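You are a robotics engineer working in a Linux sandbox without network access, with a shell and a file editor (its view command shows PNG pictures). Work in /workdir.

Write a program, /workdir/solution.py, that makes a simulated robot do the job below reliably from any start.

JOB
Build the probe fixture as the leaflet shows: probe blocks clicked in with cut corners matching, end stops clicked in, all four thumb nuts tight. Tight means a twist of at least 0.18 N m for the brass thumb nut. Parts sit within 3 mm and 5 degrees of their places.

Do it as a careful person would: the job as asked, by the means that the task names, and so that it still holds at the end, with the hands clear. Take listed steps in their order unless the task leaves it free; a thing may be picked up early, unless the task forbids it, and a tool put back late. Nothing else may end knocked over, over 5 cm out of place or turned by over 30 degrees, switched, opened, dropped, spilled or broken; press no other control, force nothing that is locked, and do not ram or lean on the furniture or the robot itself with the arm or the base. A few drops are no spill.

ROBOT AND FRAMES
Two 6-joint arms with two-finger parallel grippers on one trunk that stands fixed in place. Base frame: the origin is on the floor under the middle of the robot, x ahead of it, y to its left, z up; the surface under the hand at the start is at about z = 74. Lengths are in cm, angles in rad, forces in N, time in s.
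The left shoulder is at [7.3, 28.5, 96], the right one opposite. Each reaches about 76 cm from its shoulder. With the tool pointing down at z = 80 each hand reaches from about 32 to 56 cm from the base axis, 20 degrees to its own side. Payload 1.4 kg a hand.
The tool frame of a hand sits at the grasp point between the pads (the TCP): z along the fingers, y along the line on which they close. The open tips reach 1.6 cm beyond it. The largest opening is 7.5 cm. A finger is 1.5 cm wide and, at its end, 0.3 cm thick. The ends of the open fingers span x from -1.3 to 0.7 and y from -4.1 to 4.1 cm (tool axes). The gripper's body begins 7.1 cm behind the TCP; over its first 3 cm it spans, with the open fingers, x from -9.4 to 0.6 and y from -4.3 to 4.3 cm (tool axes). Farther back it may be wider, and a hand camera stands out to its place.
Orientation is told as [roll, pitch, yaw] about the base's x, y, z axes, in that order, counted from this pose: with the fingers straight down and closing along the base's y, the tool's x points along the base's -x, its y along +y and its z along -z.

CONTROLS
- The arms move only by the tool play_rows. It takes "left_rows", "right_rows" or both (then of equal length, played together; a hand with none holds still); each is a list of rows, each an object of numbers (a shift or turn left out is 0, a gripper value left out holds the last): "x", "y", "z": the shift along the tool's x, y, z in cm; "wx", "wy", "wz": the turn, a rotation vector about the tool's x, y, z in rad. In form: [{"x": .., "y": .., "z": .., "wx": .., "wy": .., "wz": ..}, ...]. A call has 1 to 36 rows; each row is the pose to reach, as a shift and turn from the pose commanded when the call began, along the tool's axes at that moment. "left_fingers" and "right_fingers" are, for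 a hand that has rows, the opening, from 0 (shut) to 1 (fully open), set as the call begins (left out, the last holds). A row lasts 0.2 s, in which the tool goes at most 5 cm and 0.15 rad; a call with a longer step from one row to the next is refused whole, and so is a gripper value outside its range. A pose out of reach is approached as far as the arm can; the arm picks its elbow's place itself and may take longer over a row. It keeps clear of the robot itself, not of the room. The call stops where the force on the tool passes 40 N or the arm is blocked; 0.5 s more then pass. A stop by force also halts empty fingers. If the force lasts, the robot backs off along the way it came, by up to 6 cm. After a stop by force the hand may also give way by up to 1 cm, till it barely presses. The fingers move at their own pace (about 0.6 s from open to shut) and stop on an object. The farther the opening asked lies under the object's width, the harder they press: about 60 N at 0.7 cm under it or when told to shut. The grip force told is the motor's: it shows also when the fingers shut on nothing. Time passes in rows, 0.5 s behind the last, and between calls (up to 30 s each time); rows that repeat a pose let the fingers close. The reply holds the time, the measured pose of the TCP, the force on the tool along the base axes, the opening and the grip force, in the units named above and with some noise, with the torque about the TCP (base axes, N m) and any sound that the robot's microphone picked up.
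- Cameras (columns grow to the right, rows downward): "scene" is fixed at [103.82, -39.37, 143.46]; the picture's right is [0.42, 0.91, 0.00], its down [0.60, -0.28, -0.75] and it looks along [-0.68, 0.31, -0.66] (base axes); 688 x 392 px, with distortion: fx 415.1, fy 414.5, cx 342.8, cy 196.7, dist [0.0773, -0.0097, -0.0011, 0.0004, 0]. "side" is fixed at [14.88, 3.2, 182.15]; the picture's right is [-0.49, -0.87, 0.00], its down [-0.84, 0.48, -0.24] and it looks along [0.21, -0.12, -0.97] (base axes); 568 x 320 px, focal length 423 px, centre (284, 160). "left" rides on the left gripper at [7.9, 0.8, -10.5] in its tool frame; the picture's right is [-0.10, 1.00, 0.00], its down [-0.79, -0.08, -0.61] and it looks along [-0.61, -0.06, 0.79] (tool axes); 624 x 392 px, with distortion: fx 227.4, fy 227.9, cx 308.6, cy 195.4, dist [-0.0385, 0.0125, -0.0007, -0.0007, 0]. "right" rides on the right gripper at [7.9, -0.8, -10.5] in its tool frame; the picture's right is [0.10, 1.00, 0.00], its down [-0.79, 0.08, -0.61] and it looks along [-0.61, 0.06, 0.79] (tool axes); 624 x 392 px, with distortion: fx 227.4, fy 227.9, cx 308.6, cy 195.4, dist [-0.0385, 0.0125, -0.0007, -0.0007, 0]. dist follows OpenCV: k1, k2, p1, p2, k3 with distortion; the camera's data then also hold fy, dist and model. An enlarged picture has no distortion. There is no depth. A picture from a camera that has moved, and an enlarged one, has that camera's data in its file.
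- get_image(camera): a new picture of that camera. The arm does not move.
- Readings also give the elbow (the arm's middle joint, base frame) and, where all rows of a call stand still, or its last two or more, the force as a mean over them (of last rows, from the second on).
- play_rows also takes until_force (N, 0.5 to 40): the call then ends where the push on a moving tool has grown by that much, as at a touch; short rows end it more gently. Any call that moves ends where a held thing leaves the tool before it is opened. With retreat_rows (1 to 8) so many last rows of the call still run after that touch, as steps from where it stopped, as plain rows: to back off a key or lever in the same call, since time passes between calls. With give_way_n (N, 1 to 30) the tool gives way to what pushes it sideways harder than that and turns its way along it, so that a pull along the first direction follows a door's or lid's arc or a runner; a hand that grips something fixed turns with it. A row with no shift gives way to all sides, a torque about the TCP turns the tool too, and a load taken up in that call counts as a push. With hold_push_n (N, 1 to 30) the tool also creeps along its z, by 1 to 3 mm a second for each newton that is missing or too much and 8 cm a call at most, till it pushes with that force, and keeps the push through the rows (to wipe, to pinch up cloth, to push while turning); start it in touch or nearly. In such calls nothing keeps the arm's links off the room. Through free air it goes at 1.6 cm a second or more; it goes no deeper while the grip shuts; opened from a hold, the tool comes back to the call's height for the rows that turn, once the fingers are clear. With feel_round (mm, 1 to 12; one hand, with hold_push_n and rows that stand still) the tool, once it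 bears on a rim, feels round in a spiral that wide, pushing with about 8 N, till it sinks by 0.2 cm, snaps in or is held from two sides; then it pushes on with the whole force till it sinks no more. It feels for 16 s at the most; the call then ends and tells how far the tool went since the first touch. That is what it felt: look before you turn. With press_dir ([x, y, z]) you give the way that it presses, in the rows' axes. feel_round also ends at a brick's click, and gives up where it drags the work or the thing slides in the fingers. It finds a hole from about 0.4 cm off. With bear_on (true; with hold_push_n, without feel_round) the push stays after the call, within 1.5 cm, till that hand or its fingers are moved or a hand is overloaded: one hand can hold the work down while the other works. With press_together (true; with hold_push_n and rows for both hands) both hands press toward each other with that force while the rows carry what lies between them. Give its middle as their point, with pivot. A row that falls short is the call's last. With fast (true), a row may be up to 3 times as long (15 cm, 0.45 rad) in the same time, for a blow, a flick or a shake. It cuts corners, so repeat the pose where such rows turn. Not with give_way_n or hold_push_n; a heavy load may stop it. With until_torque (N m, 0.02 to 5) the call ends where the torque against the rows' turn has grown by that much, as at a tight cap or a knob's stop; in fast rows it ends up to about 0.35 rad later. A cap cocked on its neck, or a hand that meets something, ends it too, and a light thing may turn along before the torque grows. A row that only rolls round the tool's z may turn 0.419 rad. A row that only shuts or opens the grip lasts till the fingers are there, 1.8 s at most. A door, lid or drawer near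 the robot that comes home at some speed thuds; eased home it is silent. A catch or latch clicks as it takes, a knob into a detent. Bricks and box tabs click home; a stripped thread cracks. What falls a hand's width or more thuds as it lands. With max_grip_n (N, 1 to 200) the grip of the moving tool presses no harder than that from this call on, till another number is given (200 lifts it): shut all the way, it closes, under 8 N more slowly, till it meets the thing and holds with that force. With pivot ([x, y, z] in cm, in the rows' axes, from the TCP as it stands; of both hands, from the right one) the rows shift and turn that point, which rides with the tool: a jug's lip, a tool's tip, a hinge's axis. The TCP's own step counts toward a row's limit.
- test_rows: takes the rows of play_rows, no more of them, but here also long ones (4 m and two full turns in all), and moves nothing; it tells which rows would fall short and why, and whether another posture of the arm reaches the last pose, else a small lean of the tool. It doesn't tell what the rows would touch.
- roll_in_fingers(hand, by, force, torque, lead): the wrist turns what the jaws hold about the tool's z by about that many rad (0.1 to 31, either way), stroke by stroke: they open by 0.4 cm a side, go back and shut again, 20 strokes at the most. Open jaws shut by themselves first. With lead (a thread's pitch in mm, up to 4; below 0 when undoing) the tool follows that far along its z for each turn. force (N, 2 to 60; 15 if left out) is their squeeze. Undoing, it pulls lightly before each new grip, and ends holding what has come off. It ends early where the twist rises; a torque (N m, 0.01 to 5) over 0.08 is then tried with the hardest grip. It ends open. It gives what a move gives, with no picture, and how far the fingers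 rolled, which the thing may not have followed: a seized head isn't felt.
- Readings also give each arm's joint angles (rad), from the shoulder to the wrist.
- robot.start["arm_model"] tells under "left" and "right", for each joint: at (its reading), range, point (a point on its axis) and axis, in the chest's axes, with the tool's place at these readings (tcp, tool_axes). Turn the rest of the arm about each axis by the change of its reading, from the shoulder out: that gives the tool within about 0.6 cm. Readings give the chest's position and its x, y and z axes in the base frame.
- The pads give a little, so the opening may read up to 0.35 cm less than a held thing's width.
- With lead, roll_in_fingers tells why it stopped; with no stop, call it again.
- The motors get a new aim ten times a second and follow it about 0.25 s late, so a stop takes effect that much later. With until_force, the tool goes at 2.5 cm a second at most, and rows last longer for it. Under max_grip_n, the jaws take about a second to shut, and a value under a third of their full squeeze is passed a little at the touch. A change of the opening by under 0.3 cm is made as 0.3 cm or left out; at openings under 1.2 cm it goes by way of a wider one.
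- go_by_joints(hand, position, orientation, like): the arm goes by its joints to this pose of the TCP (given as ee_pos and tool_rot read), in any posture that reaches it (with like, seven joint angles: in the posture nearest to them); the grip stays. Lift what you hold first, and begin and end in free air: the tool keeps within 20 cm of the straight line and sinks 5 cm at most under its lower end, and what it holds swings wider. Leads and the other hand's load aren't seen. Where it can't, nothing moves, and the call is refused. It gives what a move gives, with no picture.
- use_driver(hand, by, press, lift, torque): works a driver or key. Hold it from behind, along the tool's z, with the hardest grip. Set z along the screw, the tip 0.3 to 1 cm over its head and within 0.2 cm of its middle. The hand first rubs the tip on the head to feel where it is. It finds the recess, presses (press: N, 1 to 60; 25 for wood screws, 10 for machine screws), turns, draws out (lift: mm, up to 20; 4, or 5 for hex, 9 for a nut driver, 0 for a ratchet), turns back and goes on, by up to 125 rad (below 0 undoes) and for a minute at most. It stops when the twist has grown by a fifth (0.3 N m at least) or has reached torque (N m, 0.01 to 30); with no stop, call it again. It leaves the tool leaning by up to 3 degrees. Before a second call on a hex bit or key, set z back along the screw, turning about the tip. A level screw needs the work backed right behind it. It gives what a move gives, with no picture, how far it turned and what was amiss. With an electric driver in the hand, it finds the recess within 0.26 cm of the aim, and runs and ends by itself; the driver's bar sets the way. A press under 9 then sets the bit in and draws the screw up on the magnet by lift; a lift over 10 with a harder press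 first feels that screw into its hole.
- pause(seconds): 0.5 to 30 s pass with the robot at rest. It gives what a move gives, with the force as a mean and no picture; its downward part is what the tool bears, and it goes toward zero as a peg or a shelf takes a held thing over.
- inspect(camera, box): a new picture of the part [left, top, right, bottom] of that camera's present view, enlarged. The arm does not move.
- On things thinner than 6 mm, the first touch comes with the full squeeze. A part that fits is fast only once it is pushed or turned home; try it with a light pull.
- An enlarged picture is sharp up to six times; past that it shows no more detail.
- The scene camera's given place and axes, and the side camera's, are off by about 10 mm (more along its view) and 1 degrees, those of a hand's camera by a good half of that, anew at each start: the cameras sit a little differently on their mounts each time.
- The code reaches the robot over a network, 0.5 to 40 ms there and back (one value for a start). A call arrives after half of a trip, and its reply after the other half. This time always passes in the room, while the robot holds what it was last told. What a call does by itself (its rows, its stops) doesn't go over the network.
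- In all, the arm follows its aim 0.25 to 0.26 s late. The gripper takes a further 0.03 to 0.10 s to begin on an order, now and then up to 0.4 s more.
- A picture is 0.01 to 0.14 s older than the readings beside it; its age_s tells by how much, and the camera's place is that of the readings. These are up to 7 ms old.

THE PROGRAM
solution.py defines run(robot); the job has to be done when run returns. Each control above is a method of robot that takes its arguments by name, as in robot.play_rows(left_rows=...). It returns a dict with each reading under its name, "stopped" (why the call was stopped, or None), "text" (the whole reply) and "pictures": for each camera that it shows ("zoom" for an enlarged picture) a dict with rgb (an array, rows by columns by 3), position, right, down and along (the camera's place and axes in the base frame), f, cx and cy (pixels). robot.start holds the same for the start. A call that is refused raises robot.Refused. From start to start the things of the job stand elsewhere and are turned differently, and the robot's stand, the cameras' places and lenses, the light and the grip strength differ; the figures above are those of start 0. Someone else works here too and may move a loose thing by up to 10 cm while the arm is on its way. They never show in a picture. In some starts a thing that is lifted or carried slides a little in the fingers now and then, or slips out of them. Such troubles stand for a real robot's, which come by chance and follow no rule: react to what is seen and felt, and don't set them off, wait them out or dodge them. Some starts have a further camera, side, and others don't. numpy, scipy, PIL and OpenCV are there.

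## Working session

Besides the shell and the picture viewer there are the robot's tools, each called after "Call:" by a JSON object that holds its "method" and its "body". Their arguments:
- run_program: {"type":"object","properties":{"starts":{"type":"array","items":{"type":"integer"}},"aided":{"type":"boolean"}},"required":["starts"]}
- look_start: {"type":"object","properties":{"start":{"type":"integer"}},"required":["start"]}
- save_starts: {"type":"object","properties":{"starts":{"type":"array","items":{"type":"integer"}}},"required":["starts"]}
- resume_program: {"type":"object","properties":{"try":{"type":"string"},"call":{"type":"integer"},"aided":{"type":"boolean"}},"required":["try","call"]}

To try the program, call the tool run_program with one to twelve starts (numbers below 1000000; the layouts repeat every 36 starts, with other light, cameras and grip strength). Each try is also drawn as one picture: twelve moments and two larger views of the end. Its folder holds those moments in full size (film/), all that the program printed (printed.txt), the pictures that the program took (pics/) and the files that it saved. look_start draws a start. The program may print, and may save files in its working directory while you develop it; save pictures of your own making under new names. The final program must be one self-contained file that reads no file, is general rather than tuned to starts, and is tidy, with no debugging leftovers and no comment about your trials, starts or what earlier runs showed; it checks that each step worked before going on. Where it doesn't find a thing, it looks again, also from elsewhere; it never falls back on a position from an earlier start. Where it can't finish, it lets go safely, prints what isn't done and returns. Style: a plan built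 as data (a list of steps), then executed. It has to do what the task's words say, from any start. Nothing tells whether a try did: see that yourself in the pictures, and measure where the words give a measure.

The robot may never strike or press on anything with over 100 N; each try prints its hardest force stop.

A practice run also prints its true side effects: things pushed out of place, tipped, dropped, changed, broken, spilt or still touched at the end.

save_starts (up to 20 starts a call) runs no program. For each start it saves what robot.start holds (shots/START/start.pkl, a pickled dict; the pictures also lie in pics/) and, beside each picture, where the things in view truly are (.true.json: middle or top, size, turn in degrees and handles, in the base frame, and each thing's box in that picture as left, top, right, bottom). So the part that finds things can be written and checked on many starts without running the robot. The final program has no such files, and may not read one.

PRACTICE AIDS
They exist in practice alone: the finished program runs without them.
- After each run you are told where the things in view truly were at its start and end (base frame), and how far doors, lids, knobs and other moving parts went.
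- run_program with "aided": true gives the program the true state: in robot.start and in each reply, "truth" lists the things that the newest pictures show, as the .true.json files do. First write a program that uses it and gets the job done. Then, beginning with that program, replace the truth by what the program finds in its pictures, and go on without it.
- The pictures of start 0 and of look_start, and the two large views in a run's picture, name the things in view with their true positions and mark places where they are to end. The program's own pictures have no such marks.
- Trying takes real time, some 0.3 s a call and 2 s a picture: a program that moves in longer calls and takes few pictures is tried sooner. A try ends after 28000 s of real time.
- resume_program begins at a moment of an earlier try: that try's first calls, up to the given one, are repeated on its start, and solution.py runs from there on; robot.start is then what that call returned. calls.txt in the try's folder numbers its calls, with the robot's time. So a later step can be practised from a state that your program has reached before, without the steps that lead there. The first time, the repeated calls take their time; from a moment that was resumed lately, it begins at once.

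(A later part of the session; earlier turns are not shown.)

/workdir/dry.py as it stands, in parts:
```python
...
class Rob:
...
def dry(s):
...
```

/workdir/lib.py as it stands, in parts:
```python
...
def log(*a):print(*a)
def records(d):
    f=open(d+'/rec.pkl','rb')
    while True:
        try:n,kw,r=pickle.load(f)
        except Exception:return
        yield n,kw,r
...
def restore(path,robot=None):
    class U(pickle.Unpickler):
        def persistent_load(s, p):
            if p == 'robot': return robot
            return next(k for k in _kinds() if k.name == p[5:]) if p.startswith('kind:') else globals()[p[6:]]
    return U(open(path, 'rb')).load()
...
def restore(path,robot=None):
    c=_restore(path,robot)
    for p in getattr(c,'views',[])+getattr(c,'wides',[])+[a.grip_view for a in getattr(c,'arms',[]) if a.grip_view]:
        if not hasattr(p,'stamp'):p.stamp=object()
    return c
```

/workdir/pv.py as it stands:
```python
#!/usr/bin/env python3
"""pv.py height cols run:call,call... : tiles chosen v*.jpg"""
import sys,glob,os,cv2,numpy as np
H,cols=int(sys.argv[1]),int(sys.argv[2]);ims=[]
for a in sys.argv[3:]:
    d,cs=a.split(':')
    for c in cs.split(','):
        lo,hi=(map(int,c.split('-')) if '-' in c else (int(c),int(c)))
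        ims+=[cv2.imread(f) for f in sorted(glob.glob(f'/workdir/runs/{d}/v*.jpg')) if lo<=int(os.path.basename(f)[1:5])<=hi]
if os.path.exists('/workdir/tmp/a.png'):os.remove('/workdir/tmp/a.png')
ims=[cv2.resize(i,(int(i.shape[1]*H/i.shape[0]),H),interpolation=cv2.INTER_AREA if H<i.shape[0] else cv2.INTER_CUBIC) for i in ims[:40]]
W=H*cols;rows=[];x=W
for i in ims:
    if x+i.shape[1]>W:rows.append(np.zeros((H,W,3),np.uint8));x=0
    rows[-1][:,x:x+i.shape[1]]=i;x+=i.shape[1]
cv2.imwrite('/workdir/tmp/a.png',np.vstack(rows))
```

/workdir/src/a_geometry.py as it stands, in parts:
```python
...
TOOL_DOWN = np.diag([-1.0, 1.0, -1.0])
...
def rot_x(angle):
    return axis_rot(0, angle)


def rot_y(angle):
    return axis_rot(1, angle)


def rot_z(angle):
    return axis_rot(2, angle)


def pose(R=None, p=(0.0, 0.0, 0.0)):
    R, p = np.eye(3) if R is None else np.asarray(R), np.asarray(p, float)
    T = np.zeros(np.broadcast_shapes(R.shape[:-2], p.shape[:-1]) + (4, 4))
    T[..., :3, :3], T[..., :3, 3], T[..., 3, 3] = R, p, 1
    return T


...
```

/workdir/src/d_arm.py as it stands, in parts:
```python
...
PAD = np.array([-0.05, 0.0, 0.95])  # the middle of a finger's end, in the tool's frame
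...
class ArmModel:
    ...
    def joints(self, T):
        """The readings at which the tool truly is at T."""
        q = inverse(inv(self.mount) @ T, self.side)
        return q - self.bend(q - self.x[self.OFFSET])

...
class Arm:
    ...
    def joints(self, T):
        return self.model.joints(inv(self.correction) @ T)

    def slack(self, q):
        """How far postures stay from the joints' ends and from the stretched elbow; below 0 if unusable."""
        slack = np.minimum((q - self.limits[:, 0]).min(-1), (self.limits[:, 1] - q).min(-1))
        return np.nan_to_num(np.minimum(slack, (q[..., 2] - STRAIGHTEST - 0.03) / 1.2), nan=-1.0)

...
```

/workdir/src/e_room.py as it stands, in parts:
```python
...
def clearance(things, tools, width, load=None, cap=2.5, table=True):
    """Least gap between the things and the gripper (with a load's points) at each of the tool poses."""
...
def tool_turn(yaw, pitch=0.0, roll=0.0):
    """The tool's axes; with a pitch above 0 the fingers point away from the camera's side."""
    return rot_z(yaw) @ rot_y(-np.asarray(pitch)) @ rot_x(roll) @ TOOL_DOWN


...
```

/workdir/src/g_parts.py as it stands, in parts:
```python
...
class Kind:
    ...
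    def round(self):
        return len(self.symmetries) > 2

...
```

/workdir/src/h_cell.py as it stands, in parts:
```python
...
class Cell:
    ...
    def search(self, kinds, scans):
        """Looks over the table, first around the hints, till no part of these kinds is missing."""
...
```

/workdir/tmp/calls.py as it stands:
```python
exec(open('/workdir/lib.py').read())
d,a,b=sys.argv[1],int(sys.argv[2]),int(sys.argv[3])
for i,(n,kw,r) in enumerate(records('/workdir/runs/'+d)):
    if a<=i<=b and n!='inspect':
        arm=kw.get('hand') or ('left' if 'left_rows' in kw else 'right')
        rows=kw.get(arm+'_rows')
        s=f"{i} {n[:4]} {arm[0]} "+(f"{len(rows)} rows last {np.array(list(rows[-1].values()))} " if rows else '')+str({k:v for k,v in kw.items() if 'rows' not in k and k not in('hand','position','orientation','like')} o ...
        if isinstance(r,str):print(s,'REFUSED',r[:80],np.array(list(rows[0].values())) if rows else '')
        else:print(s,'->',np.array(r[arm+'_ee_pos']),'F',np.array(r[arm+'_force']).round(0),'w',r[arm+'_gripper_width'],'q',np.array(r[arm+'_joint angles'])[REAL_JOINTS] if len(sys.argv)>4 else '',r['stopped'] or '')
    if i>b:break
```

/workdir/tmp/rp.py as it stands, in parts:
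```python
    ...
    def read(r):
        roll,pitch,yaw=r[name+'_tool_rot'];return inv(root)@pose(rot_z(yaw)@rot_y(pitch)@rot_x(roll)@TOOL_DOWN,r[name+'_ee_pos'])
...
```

```bash
cd /workdir && sed -n 111,320p src/g_parts.py
```

```text
def decoys(pic, kind, things, grow=0.0):
    """Mask of the known things that might be taken for a part of this kind."""
    mask = np.zeros_like(pic.hidden)
    for thing in sorted(things, key=lambda thing: (thing.name != "base", thing.name != PLATES.name)):
        if thing.name == PLATES.name:
            mask &= 1 - pic.paint(thing.placed()[:1])
        solids = DECOYS[thing.name].get(kind.colour, []) if thing.name in DECOYS else thing.solids * thing.solid
        pic.paint([apply(thing.T, solid) for solid in solids], grow, mask)
    return mask


def part_contours(kind, things=()):
    """A function that gives the visible edges of a part of this kind, in the frame of its middle."""
    solids = [solid - kind.middle for solid in kind.solids]
    shown = [(solid, colour) for solid, colour in zip(solids, kind.colours) if colour]

    def contours(pic, T):
        eye, found = apply(inv(T), pic.T[:3, 3]), []
        for solid, colour in shown:
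            rounding = kind.rounding if solid is solids[kind.main] else 0.0
            rim = outline(pic, T, shrunk(solid, rounding), colour.replace("black", "dark"), 4.0, rounding=rounding,
                          glossy=colour != "wire")
            edges = [rim]
            sharp = Hull.of(solid).edges[(Hull.of(solid).sides @ np.r_[eye, 1] > 0.2 * norm(eye)).all(1)]
            if len(sharp) and colour == kind.colour != "wire":
                edges.append(chain(pic, T, sharp[:, 0], sharp[:, 1], None, 6.0, max_reach=3))
            for edge in edges:
                drop = covered(pic, T, edge.points, things)
                for other, other_colour in shown:
                    if other is not solid:
                        beyond = 6 * unit(edge.points - eye) * (other_colour == colour and edge is rim)
                        drop |= Hull.of(other).hides(eye, edge.points + beyond)
                found.append(edge.only(~drop))
        for z in (-kind.middle[2], kind.corners[:, 2].max() - kind.middle[2]):
            if kind.bore and (eye[2] - z) * np.sign(z) > 0.3 * norm(eye):
                found.append(outline(pic, T, ring(kind.bore, z - 0.05 * np.sign(z)), "dark", 3.0, max_reach=8))
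        return found

    return contours


def agreement(kind, pics, T, things=(), colours=None):
    """For each picture: the area (cm^2) that shows the colours that the part at T would, and the area in view."""
    sums = np.zeros((len(pics), 2))
    for k, pic in enumerate(pics):
        eye = apply(inv(T), pic.T[:3, 3])
        for solid, colour in zip(kind.solids, kind.colours):
            if colour and colour in (colours or [colour]):
                hull = Hull.of(solid)
                area = hull.normals @ unit(eye - kind.middle)
                points, area = hull.points[area > 0], area[area > 0]
                uv = pic.project(apply(T, points))
                seen = pic.inside(uv, 0) & (sample(pic.hidden, uv) == 0) & ~covered(pic, T, points, things)
                for other, other_colour in zip(kind.solids, kind.colours):
                    if other is not solid and other_colour:
                        seen &= ~Hull.of(other).hides(eye, points)
                sums[k] += (area * seen) @ sample(pic.channel(colour), uv), area @ seen
    return sums


def meeting_point(pics, rays, guess):
    """The point nearest to the cameras' rays (with the guess as a weak prior), and how far they miss it."""
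    across = [np.eye(3) - np.outer(ray, ray) for ray in unit(rays)]
    A = sum(across) + np.diag([1e-4, 1e-4, 0.02])
    point = guess + np.linalg.solve(A, sum(P @ (pic.T[:3, 3] - guess) for P, pic in zip(across, pics)))
    return point, max(norm(P @ (pic.T[:3, 3] - point)) for P, pic in zip(across, pics))


def rough_poses(kind, pics, guess, things):
    """Poses (of the middle) for a part near the guess, those first whose outlines cover its colour best."""
    shown = [s - kind.middle for s, c in zip(kind.solids, kind.colours) if c == kind.colour]
    results, maps = [], []
    for pic in pics:
        value = (pic.channel(kind.colour) - 0.5) * (pic.hidden == 0)
        value = np.where(decoys(pic, kind, things) > 0, np.minimum(value, 0), value).astype(np.float32)
        n = len(value) // 3
        small = Picture({"rgb": np.zeros((44, 44, 3), np.uint8), "f": pic.f / 3, "cx": 22, "cy": 22}, pic.T)
        maps.append((cv2.resize(value[:3 * n, :3 * n], (n, n), interpolation=cv2.INTER_AREA), small))
    for R in kind.attitudes:
        placed, rays, score = [guess + solid @ R.T for solid in shown], [], 0.0
        for pic, (value, small) in zip(pics, maps):
            match = cv2.matchTemplate(value, small.paint(placed).astype(np.float32), cv2.TM_CCORR)
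            match = match * (3 / CLOSEUP_SCALE) ** 2
            away = (np.arange(len(match)) - (len(match) - 1) / 2) * 3 / CLOSEUP_SCALE
            _, best, _, (u, v) = cv2.minMaxLoc(match - 0.05 * (away ** 2 + away[:, None] ** 2))
            rays.append(pic.rays(pic.centre + away[[u, v]] * CLOSEUP_SCALE))
            score += best
        point, miss = meeting_point(pics, np.array(rays), guess)
        results.append((score - 2 * max(miss - 0.2, 0), pose(R, point)))
    return [T for _, T in sorted(results, key=lambda result: -result[0])]


def resting_side(T):
    """The axis of the frame T (with its sign) that points most nearly up, and the angle that it leans by."""
    k = np.argmax(np.abs(T[2, :3]))
    return np.eye(3)[k] * np.sign(T[2, k]), math.acos(min(abs(T[2, k]), 1))


def levelled(T, up):
    """The pose T, tipped about its origin till its direction `up` is upright."""
    return pose(turn_between(T[:3, :3] @ up, UP) @ T[:3, :3], T[:3, 3])


def prior_of(T, across, upward, tilt, yaw):
    """Information, in the axes of T, for these deviations in the room's level and upright directions."""
    R = np.kron(np.eye(2), T[:3, :3])
    return R.T @ np.diag(1 / np.square([across, across, upward, tilt, tilt, yaw])) @ R


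def resting_gap(kind, T, things):
    """How far the part at T floats over (above 0) or sinks into (below 0) the table and the things."""
    points = apply(T, kind.points)
    slabs = [Thing("", thing.solids[:1], thing.T) for thing in things if thing.name in GROUNDS]
    return min([points[:, 2].min()] + [slab.distance(points).min() for slab in slabs])


def find_pose(kind, pics, guess, things):
    """The pose of a part near the guess, from close-ups; also how well it matches, and its area score."""
    to_middle, play = shift(*kind.middle), 0.12 * CLOSEUP_SCALE if len(pics) > 1 else 1e-3
    contours = part_contours(kind, [thing for thing in things if thing.name in GROUNDS])

    def judged(T, level, reaches):
        prior = prior_of(T, 0.6, 0.6, 0.002 if level else 0.1, 0.1)
        fit = fit_pose(pics, contours, T, prior, reaches, play=play)
        area, seen = agreement(kind, fit.pics, fit.T @ inv(to_middle), things).sum(0)
        misfit = max(abs(resting_gap(kind, fit.T @ inv(to_middle), things)) - 0.3, 0)
        return area - 0.4 * seen + 6 * fit.matched - 3 * misfit + (0.7 if level else 0), level, fit

    starts, sides = [], []
    for T in rough_poses(kind, pics, guess, things):
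        side, lean = resting_side(T)
        side = tuple(side) if lean < 0.01 else "leaning"
        if sides.count(side) < (3 if side == "leaning" else 1 + (len(sides) < 4)):
            sides.append(side)
            starts.append((T, side != "leaning"))
    results = sorted((judged(T, level, (10, 6, 3)) for T, level in starts), key=lambda result: -result[0])
    results += [judged(fit.T, False, (8, 5, 3)) for _, level, fit in results[:2]]
    results.sort(key=lambda result: -result[0])
    finalists = [next(r for r in results if r[1] == level) for level in (True, False)]
    score, level, fit = max((judged(fit.T @ pose(R), level, (4, 2.5)) for _, level, fit in finalists
                             for R in kind.lookalikes), key=lambda result: result[0])
    T = fit.T @ inv(to_middle)
    area, seen = agreement(kind, fit.pics, T, things, [kind.colour]).sum(0)
    return T, fit, score, area / max(seen, 1e-3)


def identify(kinds, pics, guess, things, least):
    """The part of one of these kinds that close-ups show near the guess, if they show one."""
    kind, (T, fit, score, fill) = max(((kind, find_pose(kind, pics, guess, things)) for kind in kinds), key=lambda r: r[1][2])
    gap, level = resting_gap(kind, T, things), resting_side(T)[1] < 0.01
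    log("identify", kind.name, len(pics), apply(T, kind.middle), "up", T[2, :3], "yaw", round(yaw_of(T) / DEG), f"m {fit.matched:.2f} fill {fill:.2f} score {score:.1f} gap {gap:.2f}")
    pics_out(fit.pics, kind.name, [apply(T, s) for s in kind.solids])
    if fill < 0.45 or fit.matched < least or gap < (-0.55 if level else -0.8) or fit.count < 15:
        return None
    if level and gap < 0.6:
        way = pics[0].T[:3, 3] - guess if len(pics) == 1 else UP
        T = shift(*(-gap * way / way[2])) @ T
    return Part(kind.name, kind.solids, T, kind=kind, sure=len(pics) > 1 and level and fit.matched > 0.6 and abs(gap) < 0.4)


def key_evidence(part, pic, things):
    """How much more of its foot's edges (cm) a close-up shows of a block as it is taken to lie than turned end for end.

    None if the block isn't there.
    """
    body = replace(part.kind, colours=[None, part.kind.colour, None])
    T, _, fill = track(body, pic, part.T, things, prior_of(part.T, 0.4, 0.15, 0.03, 0.05), 0.8)
    if fill < 0.45:
        return None
    grey = cv2.GaussianBlur(np.log(pic.rgb.mean(-1).astype(np.float32) + 8), (0, 0), 0.9)
    slope = np.dstack([cv2.Sobel(grey, -1, *order) for order in ((1, 0), (0, 1))]) / 8
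    sole, top = BLOCK[0][[0, 1, 2, 5, 4, 3]], BLOCK[0][[6, 7, 8, 11, 10, 9]]
    lines, scores = [], []
    for P in (T, T @ pose(rot_z(math.pi))):
        edge, eye = chain(pic, P, np.r_[sole, sole], np.r_[np.roll(sole, 1, 0), top], None, 1.0), apply(inv(P), pic.T[:3, 3])
        edge = edge.only(~(Hull.of(BLOCK[0]).hides(eye, edge.points) | Hull.of(BLOCK[1]).hides(eye, edge.points, 0.08)
                           | covered(pic, P, edge.points, things)))
        uv = pic.project(apply(P, edge.points))
        along = (pic.project(apply(P, edge.points + 0.01 * edge.directions)) - uv) * 100 / CLOSEUP_SCALE
        lines.append((uv, np.c_[along[:, 1], -along[:, 0]]))
    for (uv, across), (rival, _) in zip(lines, lines[::-1]):
        own = (norm(uv[:, None] - rival) > 3).all(1) & (sample(pic.hidden, uv) == 0) if len(uv) else np.zeros(0, bool)
        if not own.any():
            return 0.0
        normal = unit(across[own])[:, None]
        step = np.abs((sample(slope, uv[own, None] + normal * np.arange(-5, 6)[:, None]) * normal).sum(-1))
        sharpness = np.clip((step[:, 3:8].max(1) - step[:, [0, 1, -2, -1]].mean(1)) / 0.05, -0.3, 1)
        scores.append((sharpness - 0.35) @ norm(across[own]) / CLOSEUP_SCALE)
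    pics_out([pic], f"key {scores[0] - scores[1]:.2f}", [apply(T, BLOCK[0])])
    return scores[0] - scores[1]


def track(kind, pic, T, things, prior, reach):
    """Refits a part's pose in one close-up, within `reach` of T.  Also tells how much of it shows its colour."""
    to_middle = shift(*kind.middle)
    value = ((pic.channel(kind.colour) - 0.5) * (pic.hidden == 0)).astype(np.float32)
    mask = pic.paint([apply(T, s) for s, colour in zip(kind.solids, kind.colours) if colour == kind.colour])
    n = int(reach * CLOSEUP_SCALE)
    match = cv2.matchTemplate(np.pad(value, n), mask.astype(np.float32), cv2.TM_CCORR) / CLOSEUP_SCALE ** 2
    away = np.arange(-n, n + 1) / CLOSEUP_SCALE
    u, v = cv2.minMaxLoc(match - 0.3 * (away ** 2 + away[:, None] ** 2))[3]
    start = shift(*pic.T[:3, :2] @ away[[u, v]]) @ T @ to_middle
    fit = fit_pose([pic], part_contours(kind, things), start, prior, (7, 5, 3, 2.5, 2.5), centre=T @ to_middle)
    T = fit.T @ inv(to_middle)
    area, seen = agreement(kind, [pic], T, things, [kind.colour])[0]
    return T, fit, area / max(seen, 0.3)
```

```bash
cd /workdir && for d in runs/037_start*; do echo -n "${d: -3}: "; grep -E "first stroke|\] pull|DONE tighten|TROUBLE tighten|\] arc|run down" $d/log.txt | awk '/first stroke/{f=1; gsub(/[\[\]]/," "); z=$NF} /pull/{if(f)printf "(%s z%.1f)", $NF, z; f=0} /arc/{printf " a%s", $NF} /run down/{printf " r%s", $6} /DONE/{printf " |"} /TROUBLE/{printf " T"}'; echo; done; ./lg 037_start104 800 1035 | grep -E "stroke|run down|see" | tail -22
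```

```text
104:  a11(0.57 z7.9)(0.22 z7.5) r13 T T a13(0.12 z7.3) r13 | T a9(0.17 z5.5) r9 T r8 | a31(0.07 z9.0) r31 | a13(0.1 z8.1) r13 |
107:  a25(0.04 z6.6) r30 | a25(0.05 z7.8) r29 | a32(0.06 z8.3) r34 | a32(0.57 z8.8)(0.67 z8.8)(0.58 z8.2)(0.61 z8.4)(0.63 z8.3)(0.7 z8.5)(0.81 z7.1)(0.79 z8.0)(0.62 z7.8)(0.81 z6.6)(0.69 z7.1)(0.63 z9.1)(0.55 z8.2)(0.64 z8.4) T a32(0.62 z9.4)(0.71 z9.2)(0.76 z9.9)(0.66 z9.0)(0.61 z9.0)(0.6 z9.6)(0.67 z8.6)(0.77 z8.3)(0.61 z8.0)(0.81 z8.9)(0.1 z8.4) r33 |
t75:  a31(0.05 z6.8) r33 | a18(1.21 z10.1)(0.09 z7.9) r31 | a34(0.04 z8.5) r34 | T a31(0.1 z10.0) r33 |
t76:  a18(0.11 z4.1) r16 | a17(0.14 z4.9) r13 | a29(0.07 z5.1) r31 | a31(0.05 z9.9) r31 |
t77:  a19(0.05 z8.1) r19 | a30(0.12 z10.3) r32 | a31(0.05 z10.5) r31 | a32(0.08 z8.5) r33 |
t79:  a17(0.79 z8.2)(0.09 z7.4) r17 | a31(0.08 z8.9) r31 | a32(0.53 z10.2)(0.13 z8.9) r31 | a32(0.1 z10.4) r33 |
t81:  a13(0.11 z6.6) r14 | a15(0.07 z5.0) r15 | a17(1.25 z7.8)(0.14 z5.4) r18 | a26(0.1 z6.7) r32 |
t84: 
t85: 
t88:  a30(0.09 z7.4) r31 | a10(0.07 z6.6) r12 | a33(0.12 z10.3) r34 | a21(0.06 z9.9) r31 |
t93:  a16(0.04 z8.5) r31 | a32(0.06 z7.3) r32 | a31(0.06 z8.7) r31 | a27(0.07 z7.5) r33 |
t97:  a15(0.05 z7.0) r16 | a12(0.11 z7.6) r12 | a26(0.03 z5.8) r32 | a20(0.07 z5.9) r20 |
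880 stroke 0.68 None 12 [-0.79 3.02 -1.37]
888 stroke 0.64 None 12 [0.09 2.32 3.21]
895 stroke 0.61 None 12 [-0.71 2.77 -2.15]
901 stroke 0.58 None 12 [-0.32 3.41 0.07]
909 stroke 0.55 None 12 [0.17 2.09 2.35]
917 stroke 0.52 None 12 [-0.71 0.78 1.59]
925 stroke 0.49 None 12 [-0.51 2.68 1.4]
932 stroke 0.46 None 12 [-0.84 2.42 -1.07]
940 stroke 0.43 None 12 [-0.8 2.67 1.73]
948 stroke 0.39 None 12 [-1.35 3.1 -5.04]
954 stroke 0.36 None 12 [-0.2 2.52 -0.36]
960 stroke 0.33 None 12 [-0.31 3.06 1.07]
966 stroke 0.3 None 12 [-0.62 3.03 -0.91]
974 stroke 0.27 None 12 [-0.64 3. -1.32]
982 stroke 0.24 None 12 [0.71 0.83 4.45]
990 stroke 0.21 None 12 [-0.67 2.83 -2.57]
996 stroke 0.18 None 12 [-0.73 2.93 -1.76]
1003 stroke 0.14 None 12 [-0.45 2.8 -1.47]
1012 stroke 0.11 stopped in row 19 (left hand): the torque grew by 12 [0.07 2.29 0.77]
1019 stroke 0.08 stopped in row 3 (left hand): the torque grew by t 1 [-1.01 2.39 -1.68]
1023 see thumb nut [-0.29 0.75 2.01 0.15 0.01 -0.06] m 0.82 n 97 fill 0.95
1027 see thumb nut [-0.84 0.07 0.25 0. 0.01 0.23] m 0.81 n 79 fill 0.94
```

```bash
cd /workdir && rm -f tmp/a.png; ./pv.py 250 5 037_start85:1088-1092,1152-1156,1170-1177 >/dev/null; python3 tmp/calls.py 037_start85 1093 1099; python3 tmp/calls.py 037_start85 1158 1163
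```

```text
1093 play r 3 rows last [ 0.41 -0.15  2.15  0.01 -0.01  0.  ]  -> [ 70.31 -29.51  79.95] F [-2.  0.  1.] w 4.0 q  
1094 play r 5 rows last [ 0.05  0.22  1.31 -0.01  0.   -0.  ]  -> [ 71.48 -29.57  79.21] F [-3. -0.  0.] w 4.0 q  
1095 play r 5 rows last [ 0.24 -0.11  1.52 -0.    0.    0.  ]  -> [ 72.58 -29.58  78.2 ] F [-4. -0.  1.] w 4.0 q  
1096 play r 5 rows last [ 0.27 -0.1   1.5  -0.    0.    0.  ]  -> [ 73.65 -29.34  77.17] F [ 0. -1.  0.] w 4.0 q  
1097 play r 1 rows last [0. 0. 0. 0. 0. 0.] {'max_grip_n': 15, 'right_fingers': 0.0} -> [ 73.92 -29.21  77.65] F [ 5. -1. -2.] w 0.0 q  
1098 play r 1 rows last [0. 0. 0. 0. 0. 0.] {'right_fingers': 0.5333333333333333} -> [ 73.78 -29.25  77.43] F [-2.  0.  2.] w 4.0 q  
1099 play r 3 rows last [-0.06  0.59 -0.26 -0.01  0.    0.  ]  -> [ 73.82 -29.28  77.48] F [-2. -0. -0.] w 4.0 q  
1158 play r 5 rows last [ 0.05  0.21  1.28 -0.01  0.   -0.  ]  -> [ 71.7  -41.74  79.28] F [-3.  2.  0.] w 3.91 q  
1159 play r 6 rows last [ 0.26 -0.09  1.6  -0.    0.    0.  ]  -> [ 72.98 -41.66  78.22] F [-7.  1.  2.] w 3.91 q  
1160 play r 6 rows last [ 0.23 -0.14  1.49 -0.    0.    0.  ]  -> [ 74.02 -41.64  77.11] F [-6.  1.  1.] w 3.91 q  
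1161 play r 1 rows last [0. 0. 0. 0. 0. 0.] {'max_grip_n': 15, 'right_fingers': 0.0} -> [ 74.2  -41.55  77.16] F [-10.   3.   2.] w 1.31 q  
1162 play r 6 rows last [-0.57  4.14 -3.25 -0.02 -0.   -0.  ]  -> [ 74.04 -41.5   81.22] F [ 2. -1. -1.] w 1.31 q  
1163 play r 30 rows last [ 36.31 -23.46 -33.18  -0.11   0.83  -0.69]  -> [34.83 -3.93 81.51] F [-1. -1.  3.] w 1.31 q  
```

View /workdir/tmp/a.png

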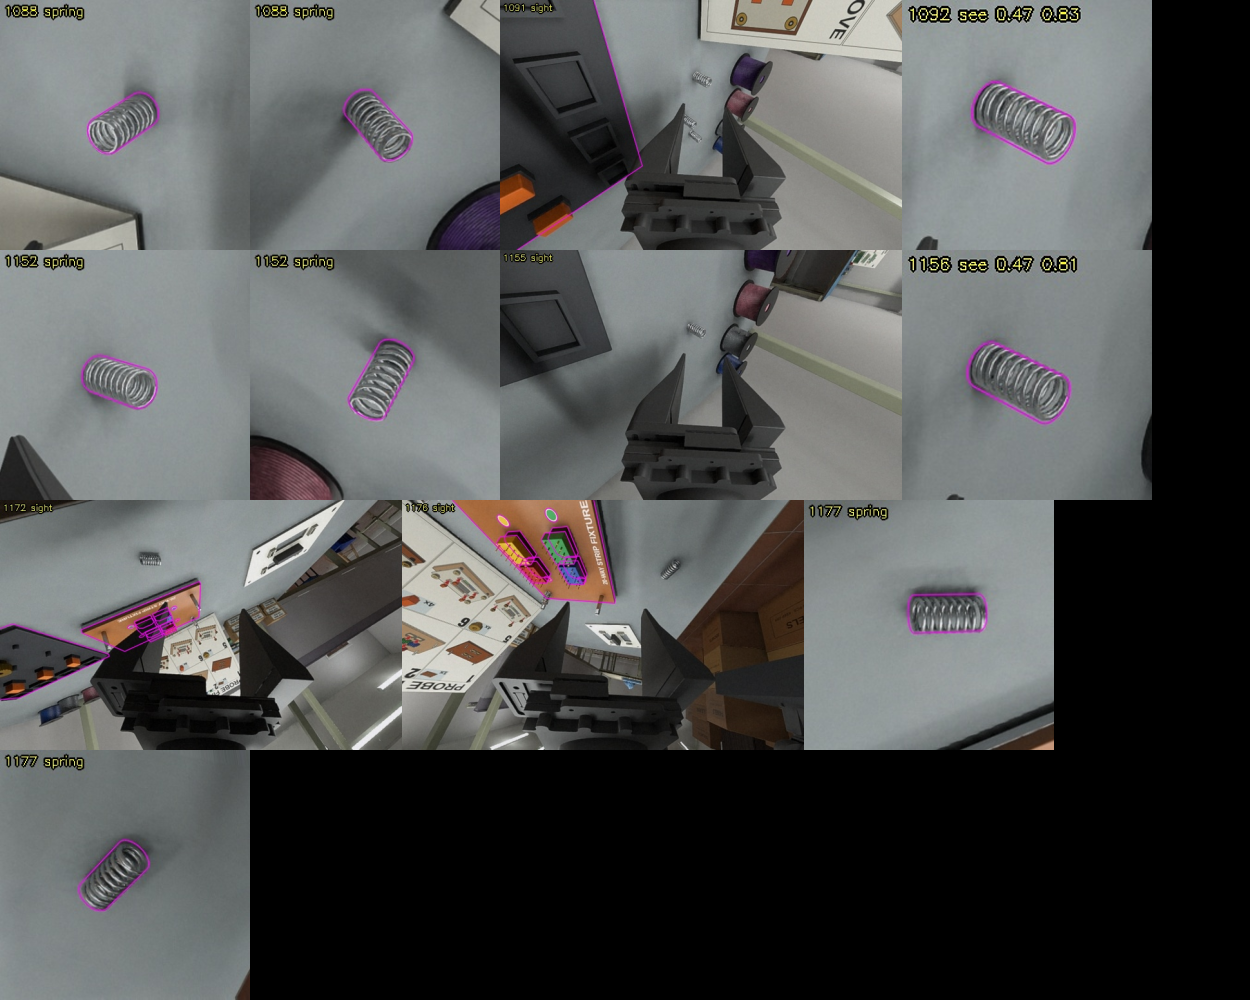

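```bash
cd /workdir && export OMP_NUM_THREADS=1 && cat > tmp/u.py <<'E'
exec(open('/workdir/dry.py').read().split("if __name__")[0])
c=restore('/workdir/runs/037_start85/snap_5.pkl',Rob())
arm=c.arms[1];arm.correction=np.eye(4);print(arm.limits)
rng=np.random.default_rng(0);n=200000
for h in (0.7,1.3,1.9,2.3):
  for rollmax in (0.01,0.3,0.9):
    yaw,pitch,roll=rng.uniform(-3.14,3.14,n),rng.uniform(-1.2,1.2,n),rng.uniform(-rollmax,rollmax,n)
    R=tool_turn(yaw,pitch,roll);x=rng.uniform(16,26,n)
    T=pose(R,np.c_[x,-27.9+0*x,h+0*x]-R@PAD)
    s=arm.slack(arm.joints(T));k=np.flatnonzero(s>0.03);k=k[clearance([],T[k],2.8)>0.1]
    b=k[x[k].argmax()];print(h,rollmax,'x',x[b].round(1),'ypr',np.degrees([yaw[b],pitch[b],roll[b]]).round(),arm.joints(T[b]))
E
python3 tmp/u.py
```

```text
[[-2.58  3.02]
 [-1.54  2.06]
 [ 0.03  3.05]
 [-1.54  1.54]
 [ 0.03  3.11]
 [-2.06  2.06]]Traceback (most recent call last):
  File "/workdir/tmp/u.py", line 11, in <module>
    b=k[x[k].argmax()];print(h,rollmax,'x',x[b].round(1),'ypr',np.degrees([yaw[b],pitch[b],roll[b]]).round(),arm.joints(T[b]))
        ~~~~~~~~~~~^^
ValueError: attempt to get argmax of an empty sequence
```

```bash
cd /workdir && export OMP_NUM_THREADS=1 && sed -i 's/rng.uniform(16,26,n)/rng.uniform(13,26,n)/' tmp/u.py && python3 tmp/u.py | tail -12
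```

```text
[[-2.58  3.02]
 [-1.54  2.06]
 [ 0.03  3.05]
 [-1.54  1.54]
 [ 0.03  3.11]
 [-2.06  2.06]]Traceback (most recent call last):
  File "/workdir/tmp/u.py", line 11, in <module>
    b=k[x[k].argmax()];print(h,rollmax,'x',x[b].round(1),'ypr',np.degrees([yaw[b],pitch[b],roll[b]]).round(),arm.joints(T[b]))
        ~~~~~~~~~~~^^
ValueError: attempt to get argmax of an empty sequence
```

```bash
cd /workdir && export OMP_NUM_THREADS=1 && sed -i 's/for h in (0.7,1.3,1.9,2.3)/for h in (1.1,1.5,1.9,2.3)/' tmp/u.py && python3 tmp/u.py | tail -12
```

```text
1.1 0.01 x 20.0 ypr [ 0. 49.  0.] [-0.    1.43  0.59  0.26  1.55 -0.04]
1.1 0.3 x 19.0 ypr [-6. 48. -0.] [0.02 1.38 0.67 0.25 1.66 0.05]
1.1 0.9 x 16.1 ypr [12. 43. -0.] [-0.03  1.27  0.84  0.28  1.4  -0.22]
1.5 0.01 x 20.4 ypr [-6. 50. -0.] [0.02 1.43 0.58 0.24 1.67 0.04]
1.5 0.3 x 20.4 ypr [ 23.  49. -14.] [-0.    1.41  0.62  0.22  1.49 -0.3 ]
1.5 0.9 x 20.3 ypr [ 39.  47. -21.] [-0.02  1.4   0.64  0.21  1.39 -0.5 ]
1.9 0.01 x 20.9 ypr [-3. 52.  0.] [ 0.01  1.42  0.6   0.2   1.6  -0.  ]
1.9 0.3 x 20.7 ypr [-23.  50.  12.] [0.01 1.42 0.59 0.23 1.68 0.23]
1.9 0.9 x 23.4 ypr [-103.   -6.   50.] [-0.04  1.45  0.68  0.11  1.65  1.74]
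2.3 0.01 x 21.0 ypr [-11.  53.   0.] [0.04 1.41 0.61 0.18 1.74 0.1 ]
2.3 0.3 x 21.2 ypr [13. 53. -7.] [-0.01  1.4   0.63  0.16  1.49 -0.18]
2.3 0.9 x 23.6 ypr [-82.  36.  51.] [ 0.02  1.44  0.68 -0.01  1.84  0.95]
```

```bash
cd /workdir && export OMP_NUM_THREADS=1 && cat > tmp/inh2.py <<'E'
exec(open('/workdir/lib.py').read())
num=lambda s:np.array([float(x) for x in s.split()])
D=[]
for d in sorted(glob.glob('/workdir/runs/03[37]_start*')):
    ev=[];cur=None
    for l in open(d+'/log.txt'):
        m=re.search(r'\] pick (\w+)[ a-z]* (left|right) .* lean (\d+) rest (\S+)',l)
        if m:cur=dict(kind=m[1][0],arm=m[2],s=None,app=np.zeros(3),g=0,n=0)
        if cur is None:continue
        if 'gripped' in l:cur['g']=1
        m=re.search(r'\] see [a-z ]+\[([^\]]*)\]',l)
        if m and cur['g']:
            cur['last']=num(m[1])[:3]
            if cur['s'] is None:cur['s']=cur['last']
        if 'SLID' in l:cur['app']=cur['app']+num(re.search(r'SLID \[(.*)\]',l)[1])[:3]
        m=re.search(r'\[(\d+) .*touched \[.*\] \[(.*)\]',l)
        if m:cur['e']=num(m[2]);cur['call']=int(m[1])
        if 'heard snap' in l and 'e' in cur:ev.append(cur);cur=None
    want={e['call']:e for e in ev}
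    for i,(n,kw,r) in enumerate(records(d)):
        if i in want:
            e=want[i];roll,pitch,yaw=r[e['arm']+'_tool_rot'];R=rot_z(yaw)@rot_y(pitch)@rot_x(roll)@TOOL_DOWN
            s=e['s']@R
            if e['kind']=='e' and abs((s*[-1,-1,1])[1])>=0:
                s2=(e['s']*[-1,-1,1])@R;s=min((s,s2),key=lambda v:-abs(v@[-0.57,0,0.82])) 
            ray=np.array([-0.57,0,0.82]);n_=np.array([0.82,0,0.57])
            delta=e['app']-(e['e']-[0,0,1.0])@R
            D.append((e['kind']=='e',s@ray,s@n_,delta@ray,delta@n_,delta[1]))
D=np.array(D)
for k in (0,1):
    X=D[D[:,0]==k];print('stops' if k else 'blocks',len(X),'mean',X.mean(0)[1:],'std',X.std(0)[1:])
    for a,b in((1,3),(2,4)):print('  slope,icpt',np.polyfit(X[:,a],X[:,b],1),'corr',np.corrcoef(X[:,a],X[:,b])[0,1].round(2),'rms none',np.sqrt((X[:,b]**2).mean()).round(2),'rms applied',np.sqrt(((X[:,b]-X[:,a])**2).mean()).round(2))
E
python3 tmp/inh2.py
```

```text
blocks 64 mean [-0.2   0.05  0.7   0.28 -0.02] std [1.05 0.57 1.01 0.89 0.64]
  slope,icpt [0.38 0.78] corr 0.4 rms none 1.23 rms applied 1.45
  slope,icpt [0.86 0.24] corr 0.55 rms none 0.93 rms applied 0.78
stops 42 mean [ 0.61 -0.19  1.3   0.87 -0.11] std [1.61 0.67 1.58 1.14 0.83]
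  slope,icpt [0.53 0.97] corr 0.54 rms none 2.04 rms applied 1.68
  slope,icpt [0.02 0.87] corr 0.01 rms none 1.43 rms applied 1.68
```

```bash
cd /workdir && for d in runs/037_start*; do echo -n "${d: -3}: "; grep -E "\] stroke|DONE tighten|TROUBLE tighten|run down" $d/log.txt | sed -E 's/ \[[^]]*\]$//' | awk '/run down/{printf " r%s:", $6; n=0} /\] stroke/{n++; if($5=="None"){if(s)printf "."; } else {s=1; printf " #%d,h%s,p%s%s", n,$4,$NF, ($0~/torque/?"":"?")}} /DONE/{printf " |"; s=0} /TROUBLE/{printf " T"}'; echo; done; ./lg 037_start104 1060 1100 | grep -v "marks\|sight" | cut -c1-120 | tail -12;  ./lg 037_start107 1550 1570 | grep -v "marks\|sight" | cut -c1-120 | tail -8
```

```text
104:  r13: T T r13: #23,h0.11,p12 #24,h0.08,p1 | T r9: T r8: #40,h0.05,p1 #41,h0.05,p0 | r31: #9,h0.18,p22 #10,h0.12,p2 | r13: #23,h0.1,p3 #24,h0.09,p3 |
107:  r30: #9,h0.16,p29 #10,h0.08,p1 | r29: #10,h0.1,p6 #11,h0.09,p3 | r34: #8,h0.07,p30 #9,h0,p2 | T r33: #9,h0.13,p5 #10,h0.12,p1 |
t75:  r33: #9,h0.13,p5 #10,h0.12,p1 | r31: #9,h0.18,p22 #10,h0.12,p2 | r34: #8,h0.2,p29 #9,h0.12,p1 | T r33: #9,h0.13,p9 #10,h0.11,p1 |
t76:  r16: #18,h0.07,p6 #19,h0.05,p0 | r13: #24,h0.02,p1 #25,h0.02,p1 | r31: #9,h0.17,p19 #10,h0.12,p3 | r31: #9,h0.18,p22 #10,h0.12,p2 |
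t77:  r19: #15,h0.14,p10 #16,h0.12,p2 | r32: #9,h0.15,p12 #10,h0.12,p0 | r31: #10,h0.1,p11 #11,h0.07,p3 | r33: #9,h0.13,p4 #10,h0.12,p0 |
t79:  r17: #17,h0.13,p6 #18,h0.12,p2 | r31: #9,h0.18,p24 #10,h0.11,p0 | r31: #9,h0.18,p20 #10,h0.12,p0 | r33: #9,h0.13,p14 #10,h0.1,p1 |
t81:  r14: #21,h0.04,p7 #22,h0.02,p1 | r15: #19,h0.11,p13 #20,h0.07,p1 | r18: #16,h0.1,p10 #17,h0.07,p2 | r32: #9,h0.15,p15 #10,h0.12,p3 |
t84: 
t85: 
t88:  r31: #9,h0.18,p20 #10,h0.12,p0 | r12: #26,h0.08,p2 #27,h0.08,p0 | r34: #9,h0.11,p1 #10,h0.11,p2 | r31: #9,h0.11,p22 #10,h0.06,p2 |
t93:  r31: #9,h0.18,p24 #10,h0.11,p1 | r32: #9,h0.15,p18 #10,h0.11,p2 | r31: #9,h0.18,p22 #10,h0.12,p2 | r33: #9,h0.13,p4 #10,h0.12,p0 |
t97:  r16: #19,h0.1,p0 #20,h0.1,p0 | r12: #25,h0.07,p7 #26,h0.05,p3 | r32: #9,h0.11,p14 #10,h0.07,p2 | r20: #14,h0.06,p15 #15,h0.02,p3 |
1066 arc 9
1070 displacement [0 0] 0.7
1075 displacement [0 0] 0.68
1076 above [0.21 0.63 0.15] [-0.81 -0.12 15.22]
1078 touched [0. 0.] [-0.28 -0.16 6.12]
1079 first stroke [-0.33 1.17 5.45]
1081 pull 0.17
1084 run down left 9 lean 45
1084 TROUBLE tighten a thumb nut on the far right post - the way is out of reach
1086 run down left 8 lean 45
1090 see thumb nut [-0.04 0.81 0.15 0.16 0.41 0.02] m 0.84 n 102 fill 0.95
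1096 stroke 0.76 None 7 [1.16 2.2 0.93]
1556 press 17 [-3.21 -5.23 7.5] [0.3 1.3 16.2]
1557 press 21 [-3.32 -5.12 7.42] [-0.7 -0.1 20.9]
1558 press 25 [-3.33 -5.13 7.33] [-0.1 0.1 24.2]
1559 press 29 [-3.51 -5.21 7.12] [0.8 -0.1 28.6]
1560 press 32 [-3.65 -5.29 6.65] [-0.4 -1.8 29.3]
1561 stopped stopped in row 3 (right hand): the arm was blocked; the commanded pose is now the measured one []
1566 pull 0.65
1566 TROUBLE click in end stop 1 - the way is out of reach
```

```bash
cd /workdir && X="marks|SNAP|CPU|lifted|heat|fingers (left|right)|sight|locate|above|displacement|lowered|down"; ./lg 037_start75 385 450 "$X" | head -24; echo; ./lg 037_start76 590 790 "$X" | head -34;  echo; ./lg 037_start79 320 365 "$X" | head -14; echo;  ./lg 037_start88 535 565 "$X" | head -8
```

```text
385 see spring [3.94 0.03 0.29 -0. -0.98 -0.] m 0.95 n 19 fill 0.96
385 SLID [-1.87 0.03 3.18 0. -0.98 -0.]
386 goal 2.4 [0.26 0.4 0.4] lean 59 slack 0.23
391 see spring [-2.09 -0.03 -0.16 0. 0.63 0.] m 0.82 n 18 fill 0.98
399 touched [0. 0.] [-0.09 -1.39 22.96]
408 see spring [-0.92 0.53 -1.62 0.29 0.01 -0.04] m 0.52 n 25 fill 0.93
412 see spring [-1.98 -2.8 -0. 0.02 -0.01 -0.01] m 0.04 n 1 fill 0.85
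416 see spring [-7.69 2.25 0.48 -0.13 0.07 0.08] m 0.24 n 11 fill 0.82
420 see spring [-8.17 0.81 -0.7 0.22 0.26 0.07] m 0.20 n 10 fill 0.91
420 TROUBLE put a spring on the far right post - the spring doesn't sit in its place
430 identify spring 2 [6.25 -10.15 2.88] up [-0. -0. 1.] yaw 1 m 0.57 fill 0.89 score 7.0 gap -0.22
430 pick spring right cost 1.5 open 3.2 lean 8 rest None 
434 see spring [0.12 -1. 0.02 -0.05 0.04 0.06] m 0.21 n 10 fill 0.92
434 TROUBLE put a spring on the far right post - the spring doesn't lie as it did
444 identify spring 2 [6.18 -10.17 2.96] up [-0. -0. 1.] yaw 0 m 0.58 fill 0.88 score 6.9 gap -0.14
444 pick spring left cost 1.8 open 3.2 lean 8 rest None 
450 see spring [0.16 0.1 -0.15 -0.35 0. -0.28] m 0.47 n 28 fill 0.74

594 gripped 1.31 1.4 [-1.23 0.87 -4.14]
596 see spring [2.72 -0.02 1.38 -0. 0.06 -0.] m 0.56 n 10 fill 0.95
596 SLID [-3.07 -0.02 0.18 0. 0.06 -0.]
597 goal 0.6 [0.23 0.4 0.4] lean 30 slack 0.81
609 touched [0. 0.] [-1.37 -0.15 23.35]
620 touched [0. 0.] [-0.95 -0.5 22.44]
631 touched [1.3 0.] [-0.7 1.2 22.25]
641 touched [-1.3 0.] [-1.44 1.62 22.47]
653 touched [0. 1.3] [-1.75 1.9 22.14]
664 touched [0. -1.3] [0.17 -1.22 22.72]
675 touched [1.69 1.69] [-0.18 2.02 22.64]
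686 touched [-1.69 -1.69] [-0.74 -0.58 22.49]
696 touched [1.69 -1.69] [1.6 -0.82 22.47]
706 touched [-1.69 1.69] [-2.33 2.15 22.6]
716 touched [2.99 0.] [3.72 0.25 22.7]
726 touched [-2.99 0.] [-3.45 1.2 23.93]
737 touched [0. 2.99] [-0.51 3.56 22.43]
747 touched [0. -2.99] [-0.8 -2.76 22.9]
749 TROUBLE put a spring on the near left post - the spring doesn't go over the posts
768 identify spring 2 [-7.83 -44.66 1.22] up [0. -0. 1.] yaw -3 m 0.47 fill 0.76 score 6.0 gap -0.08
768 pick spring right cost 2.9 open 3.2 lean 30 rest None 
772 see spring [2.56 -0.54 -1.09 -0.3 -0.1 0.03] m 0.60 n 42 fill 0.90
777 gripped 1.31 1.4 [-1.04 -0.34 -1.42]
779 see spring [-0.57 0. -0.74 0. 0.05 0.] m 0.21 n 6 fill 1.00
779 goal 1.1 [0.24 0.4 0.4] lean 30 slack 0.26
780 RESYNC [-0.68 0.13 -0.55 -0. -0.02 0.]
783 see spring [4.55 -0.01 0.81 0. 0.08 0.] m 0.55 n 11 fill 0.96
783 SLID [-4.37 0.01 1.58 -0. 0.08 0.]

320 heard snap
320 press 29 [2.88 1.95 3.93] [-1.4 -2.2 27.3]
327 see red [0.07 -0.05 0.33 0.22 0.16 -0.3] m 0.85 n 85 fill 0.83
327 DONE click in the red
335 identify spring 2 [-3.01 -14.81 0.76] up [0. 1. -0.] yaw 0 m 0.28 fill 0.82 score 5.6 gap 0.06
335 TROUBLE put a spring on the far left post - the spring is not where it was
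341 identify spring 1 [-3.24 -14.89 1.14] up [0. 1. 0.] yaw -5 m 0.65 fill 0.89 score 6.5 gap -0.04
349 identify spring 2 [-2.94 -14.61 0.58] up [-0. 1. -0.] yaw 173 m 0.59 fill 0.92 score 8.3 gap -0.12
349 pick spring right cost 12.4 open 2.1 lean 0 rest [-16.3 -47. 0.7 0. 1.57 0.] 
353 see spring [0.25 1.12 -0.86 -0.45 -0.03 0.] m 0.26 n 19 fill 0.72
353 TROUBLE put a spring on the far left post - the spring doesn't lie as it did
363 identify spring 2 [15.56 -25.37 1.] up [-0. -0. 1.] yaw -4 m 0.53 fill 0.87 score 7.4 gap -0.30
363 pick spring right cost 2.1 open 3.2 lean 22 rest None 

537 see spring [0.3 0.52 -0.47 -0. -0.3 -0.14] m 0.47 n 23 fill 0.85
537 DONE put a spring on the near left post
547 identify spring 2 [19.9 -29.93 1.] up [-0. -0. 1.] yaw -7 m 0.56 fill 0.81 score 7.1 gap -0.30
547 pick spring right cost 5.1 open 3.2 lean 45 rest None 
551 see spring [2.93 -1.17 -0.16 -0.09 -0. -0.01] m 0.29 n 20 fill 0.80
551 TROUBLE put a spring on the near right post - the spring doesn't lie as it did
561 identify spring 2 [19.95 -29.98 0.9] up [0. 0. 1.] yaw -3 m 0.48 fill 0.82 score 6.4 gap -0.40
561 pick spring right cost 8.4 open 3.2 lean 45 rest None 
```

```bash
cd /workdir && ./lg 037_start76 580 632 "marks|SNAP|sight|locate" | head -24; rm -f tmp/a.png; ./pv.py 240 5 037_start76:584-596,600-607,779-790 037_start75:380-392,408 >/dev/null; cat pv.py | head -20
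```

```text
582 identify spring 2 [-20.29 -23.08 1.24] up [0.04 0.06 1.] yaw -2 m 0.50 fill 0.78 score 5.3 gap -0.11
582 pick spring left cost 2.5 open 3.2 lean 26 rest None 
588 see spring [-0.29 0.97 -0.11 0. -0.01 -0.02] m 0.31 n 22 fill 0.75
593 down [0.15 0.03 0.94]
594 gripped 1.31 1.4 [-1.23 0.87 -4.14]
596 see spring [2.72 -0.02 1.38 -0. 0.06 -0.] m 0.56 n 10 fill 0.95
596 SLID [-3.07 -0.02 0.18 0. 0.06 -0.]
597 goal 0.6 [0.23 0.4 0.4] lean 30 slack 0.81
601 displacement [0 0] 0.64
606 displacement [1 0] 0.6
607 above [0.22 0.06 0.18] [-0.22 -0.43 30.95]
609 touched [0. 0.] [-1.37 -0.15 23.35]
610 lowered [-1.25 0.86 22.55]
616 displacement [1 0] 0.6
618 above [0.17 -0. 0.02] [-0.15 -0.37 30.67]
620 touched [0. 0.] [-0.95 -0.5 22.44]
621 lowered [-0.58 -0.75 22.35]
627 displacement [1 0] 0.59
629 above [0.16 0. 0.14] [2.02 -0.08 31.35]
631 touched [1.3 0.] [-0.7 1.2 22.25]
632 lowered [-0.7 0.42 21.64]
#!/usr/bin/env python3
"""pv.py height cols run:call,call... : tiles chosen v*.jpg"""
import sys,glob,os,cv2,numpy as np
H,cols=int(sys.argv[1]),int(sys.argv[2]);ims=[]
for a in sys.argv[3:]:
    d,cs=a.split(':')
    for c in cs.split(','):
        lo,hi=(map(int,c.split('-')) if '-' in c else (int(c),int(c)))
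        ims+=[cv2.imread(f) for f in sorted(glob.glob(f'/workdir/runs/{d}/v*.jpg')) if lo<=int(os.path.basename(f)[1:5])<=hi]
if os.path.exists('/workdir/tmp/a.png'):os.remove('/workdir/tmp/a.png')
ims=[cv2.resize(i,(int(i.shape[1]*H/i.shape[0]),H),interpolation=cv2.INTER_AREA if H<i.shape[0] else cv2.INTER_CUBIC) for i in ims[:40]]
W=H*cols;rows=[];x=W
for i in ims:
    if x+i.shape[1]>W:rows.append(np.zeros((H,W,3),np.uint8));x=0
    rows[-1][:,x:x+i.shape[1]]=i;x+=i.shape[1]
cv2.imwrite('/workdir/tmp/a.png',np.vstack(rows))
```

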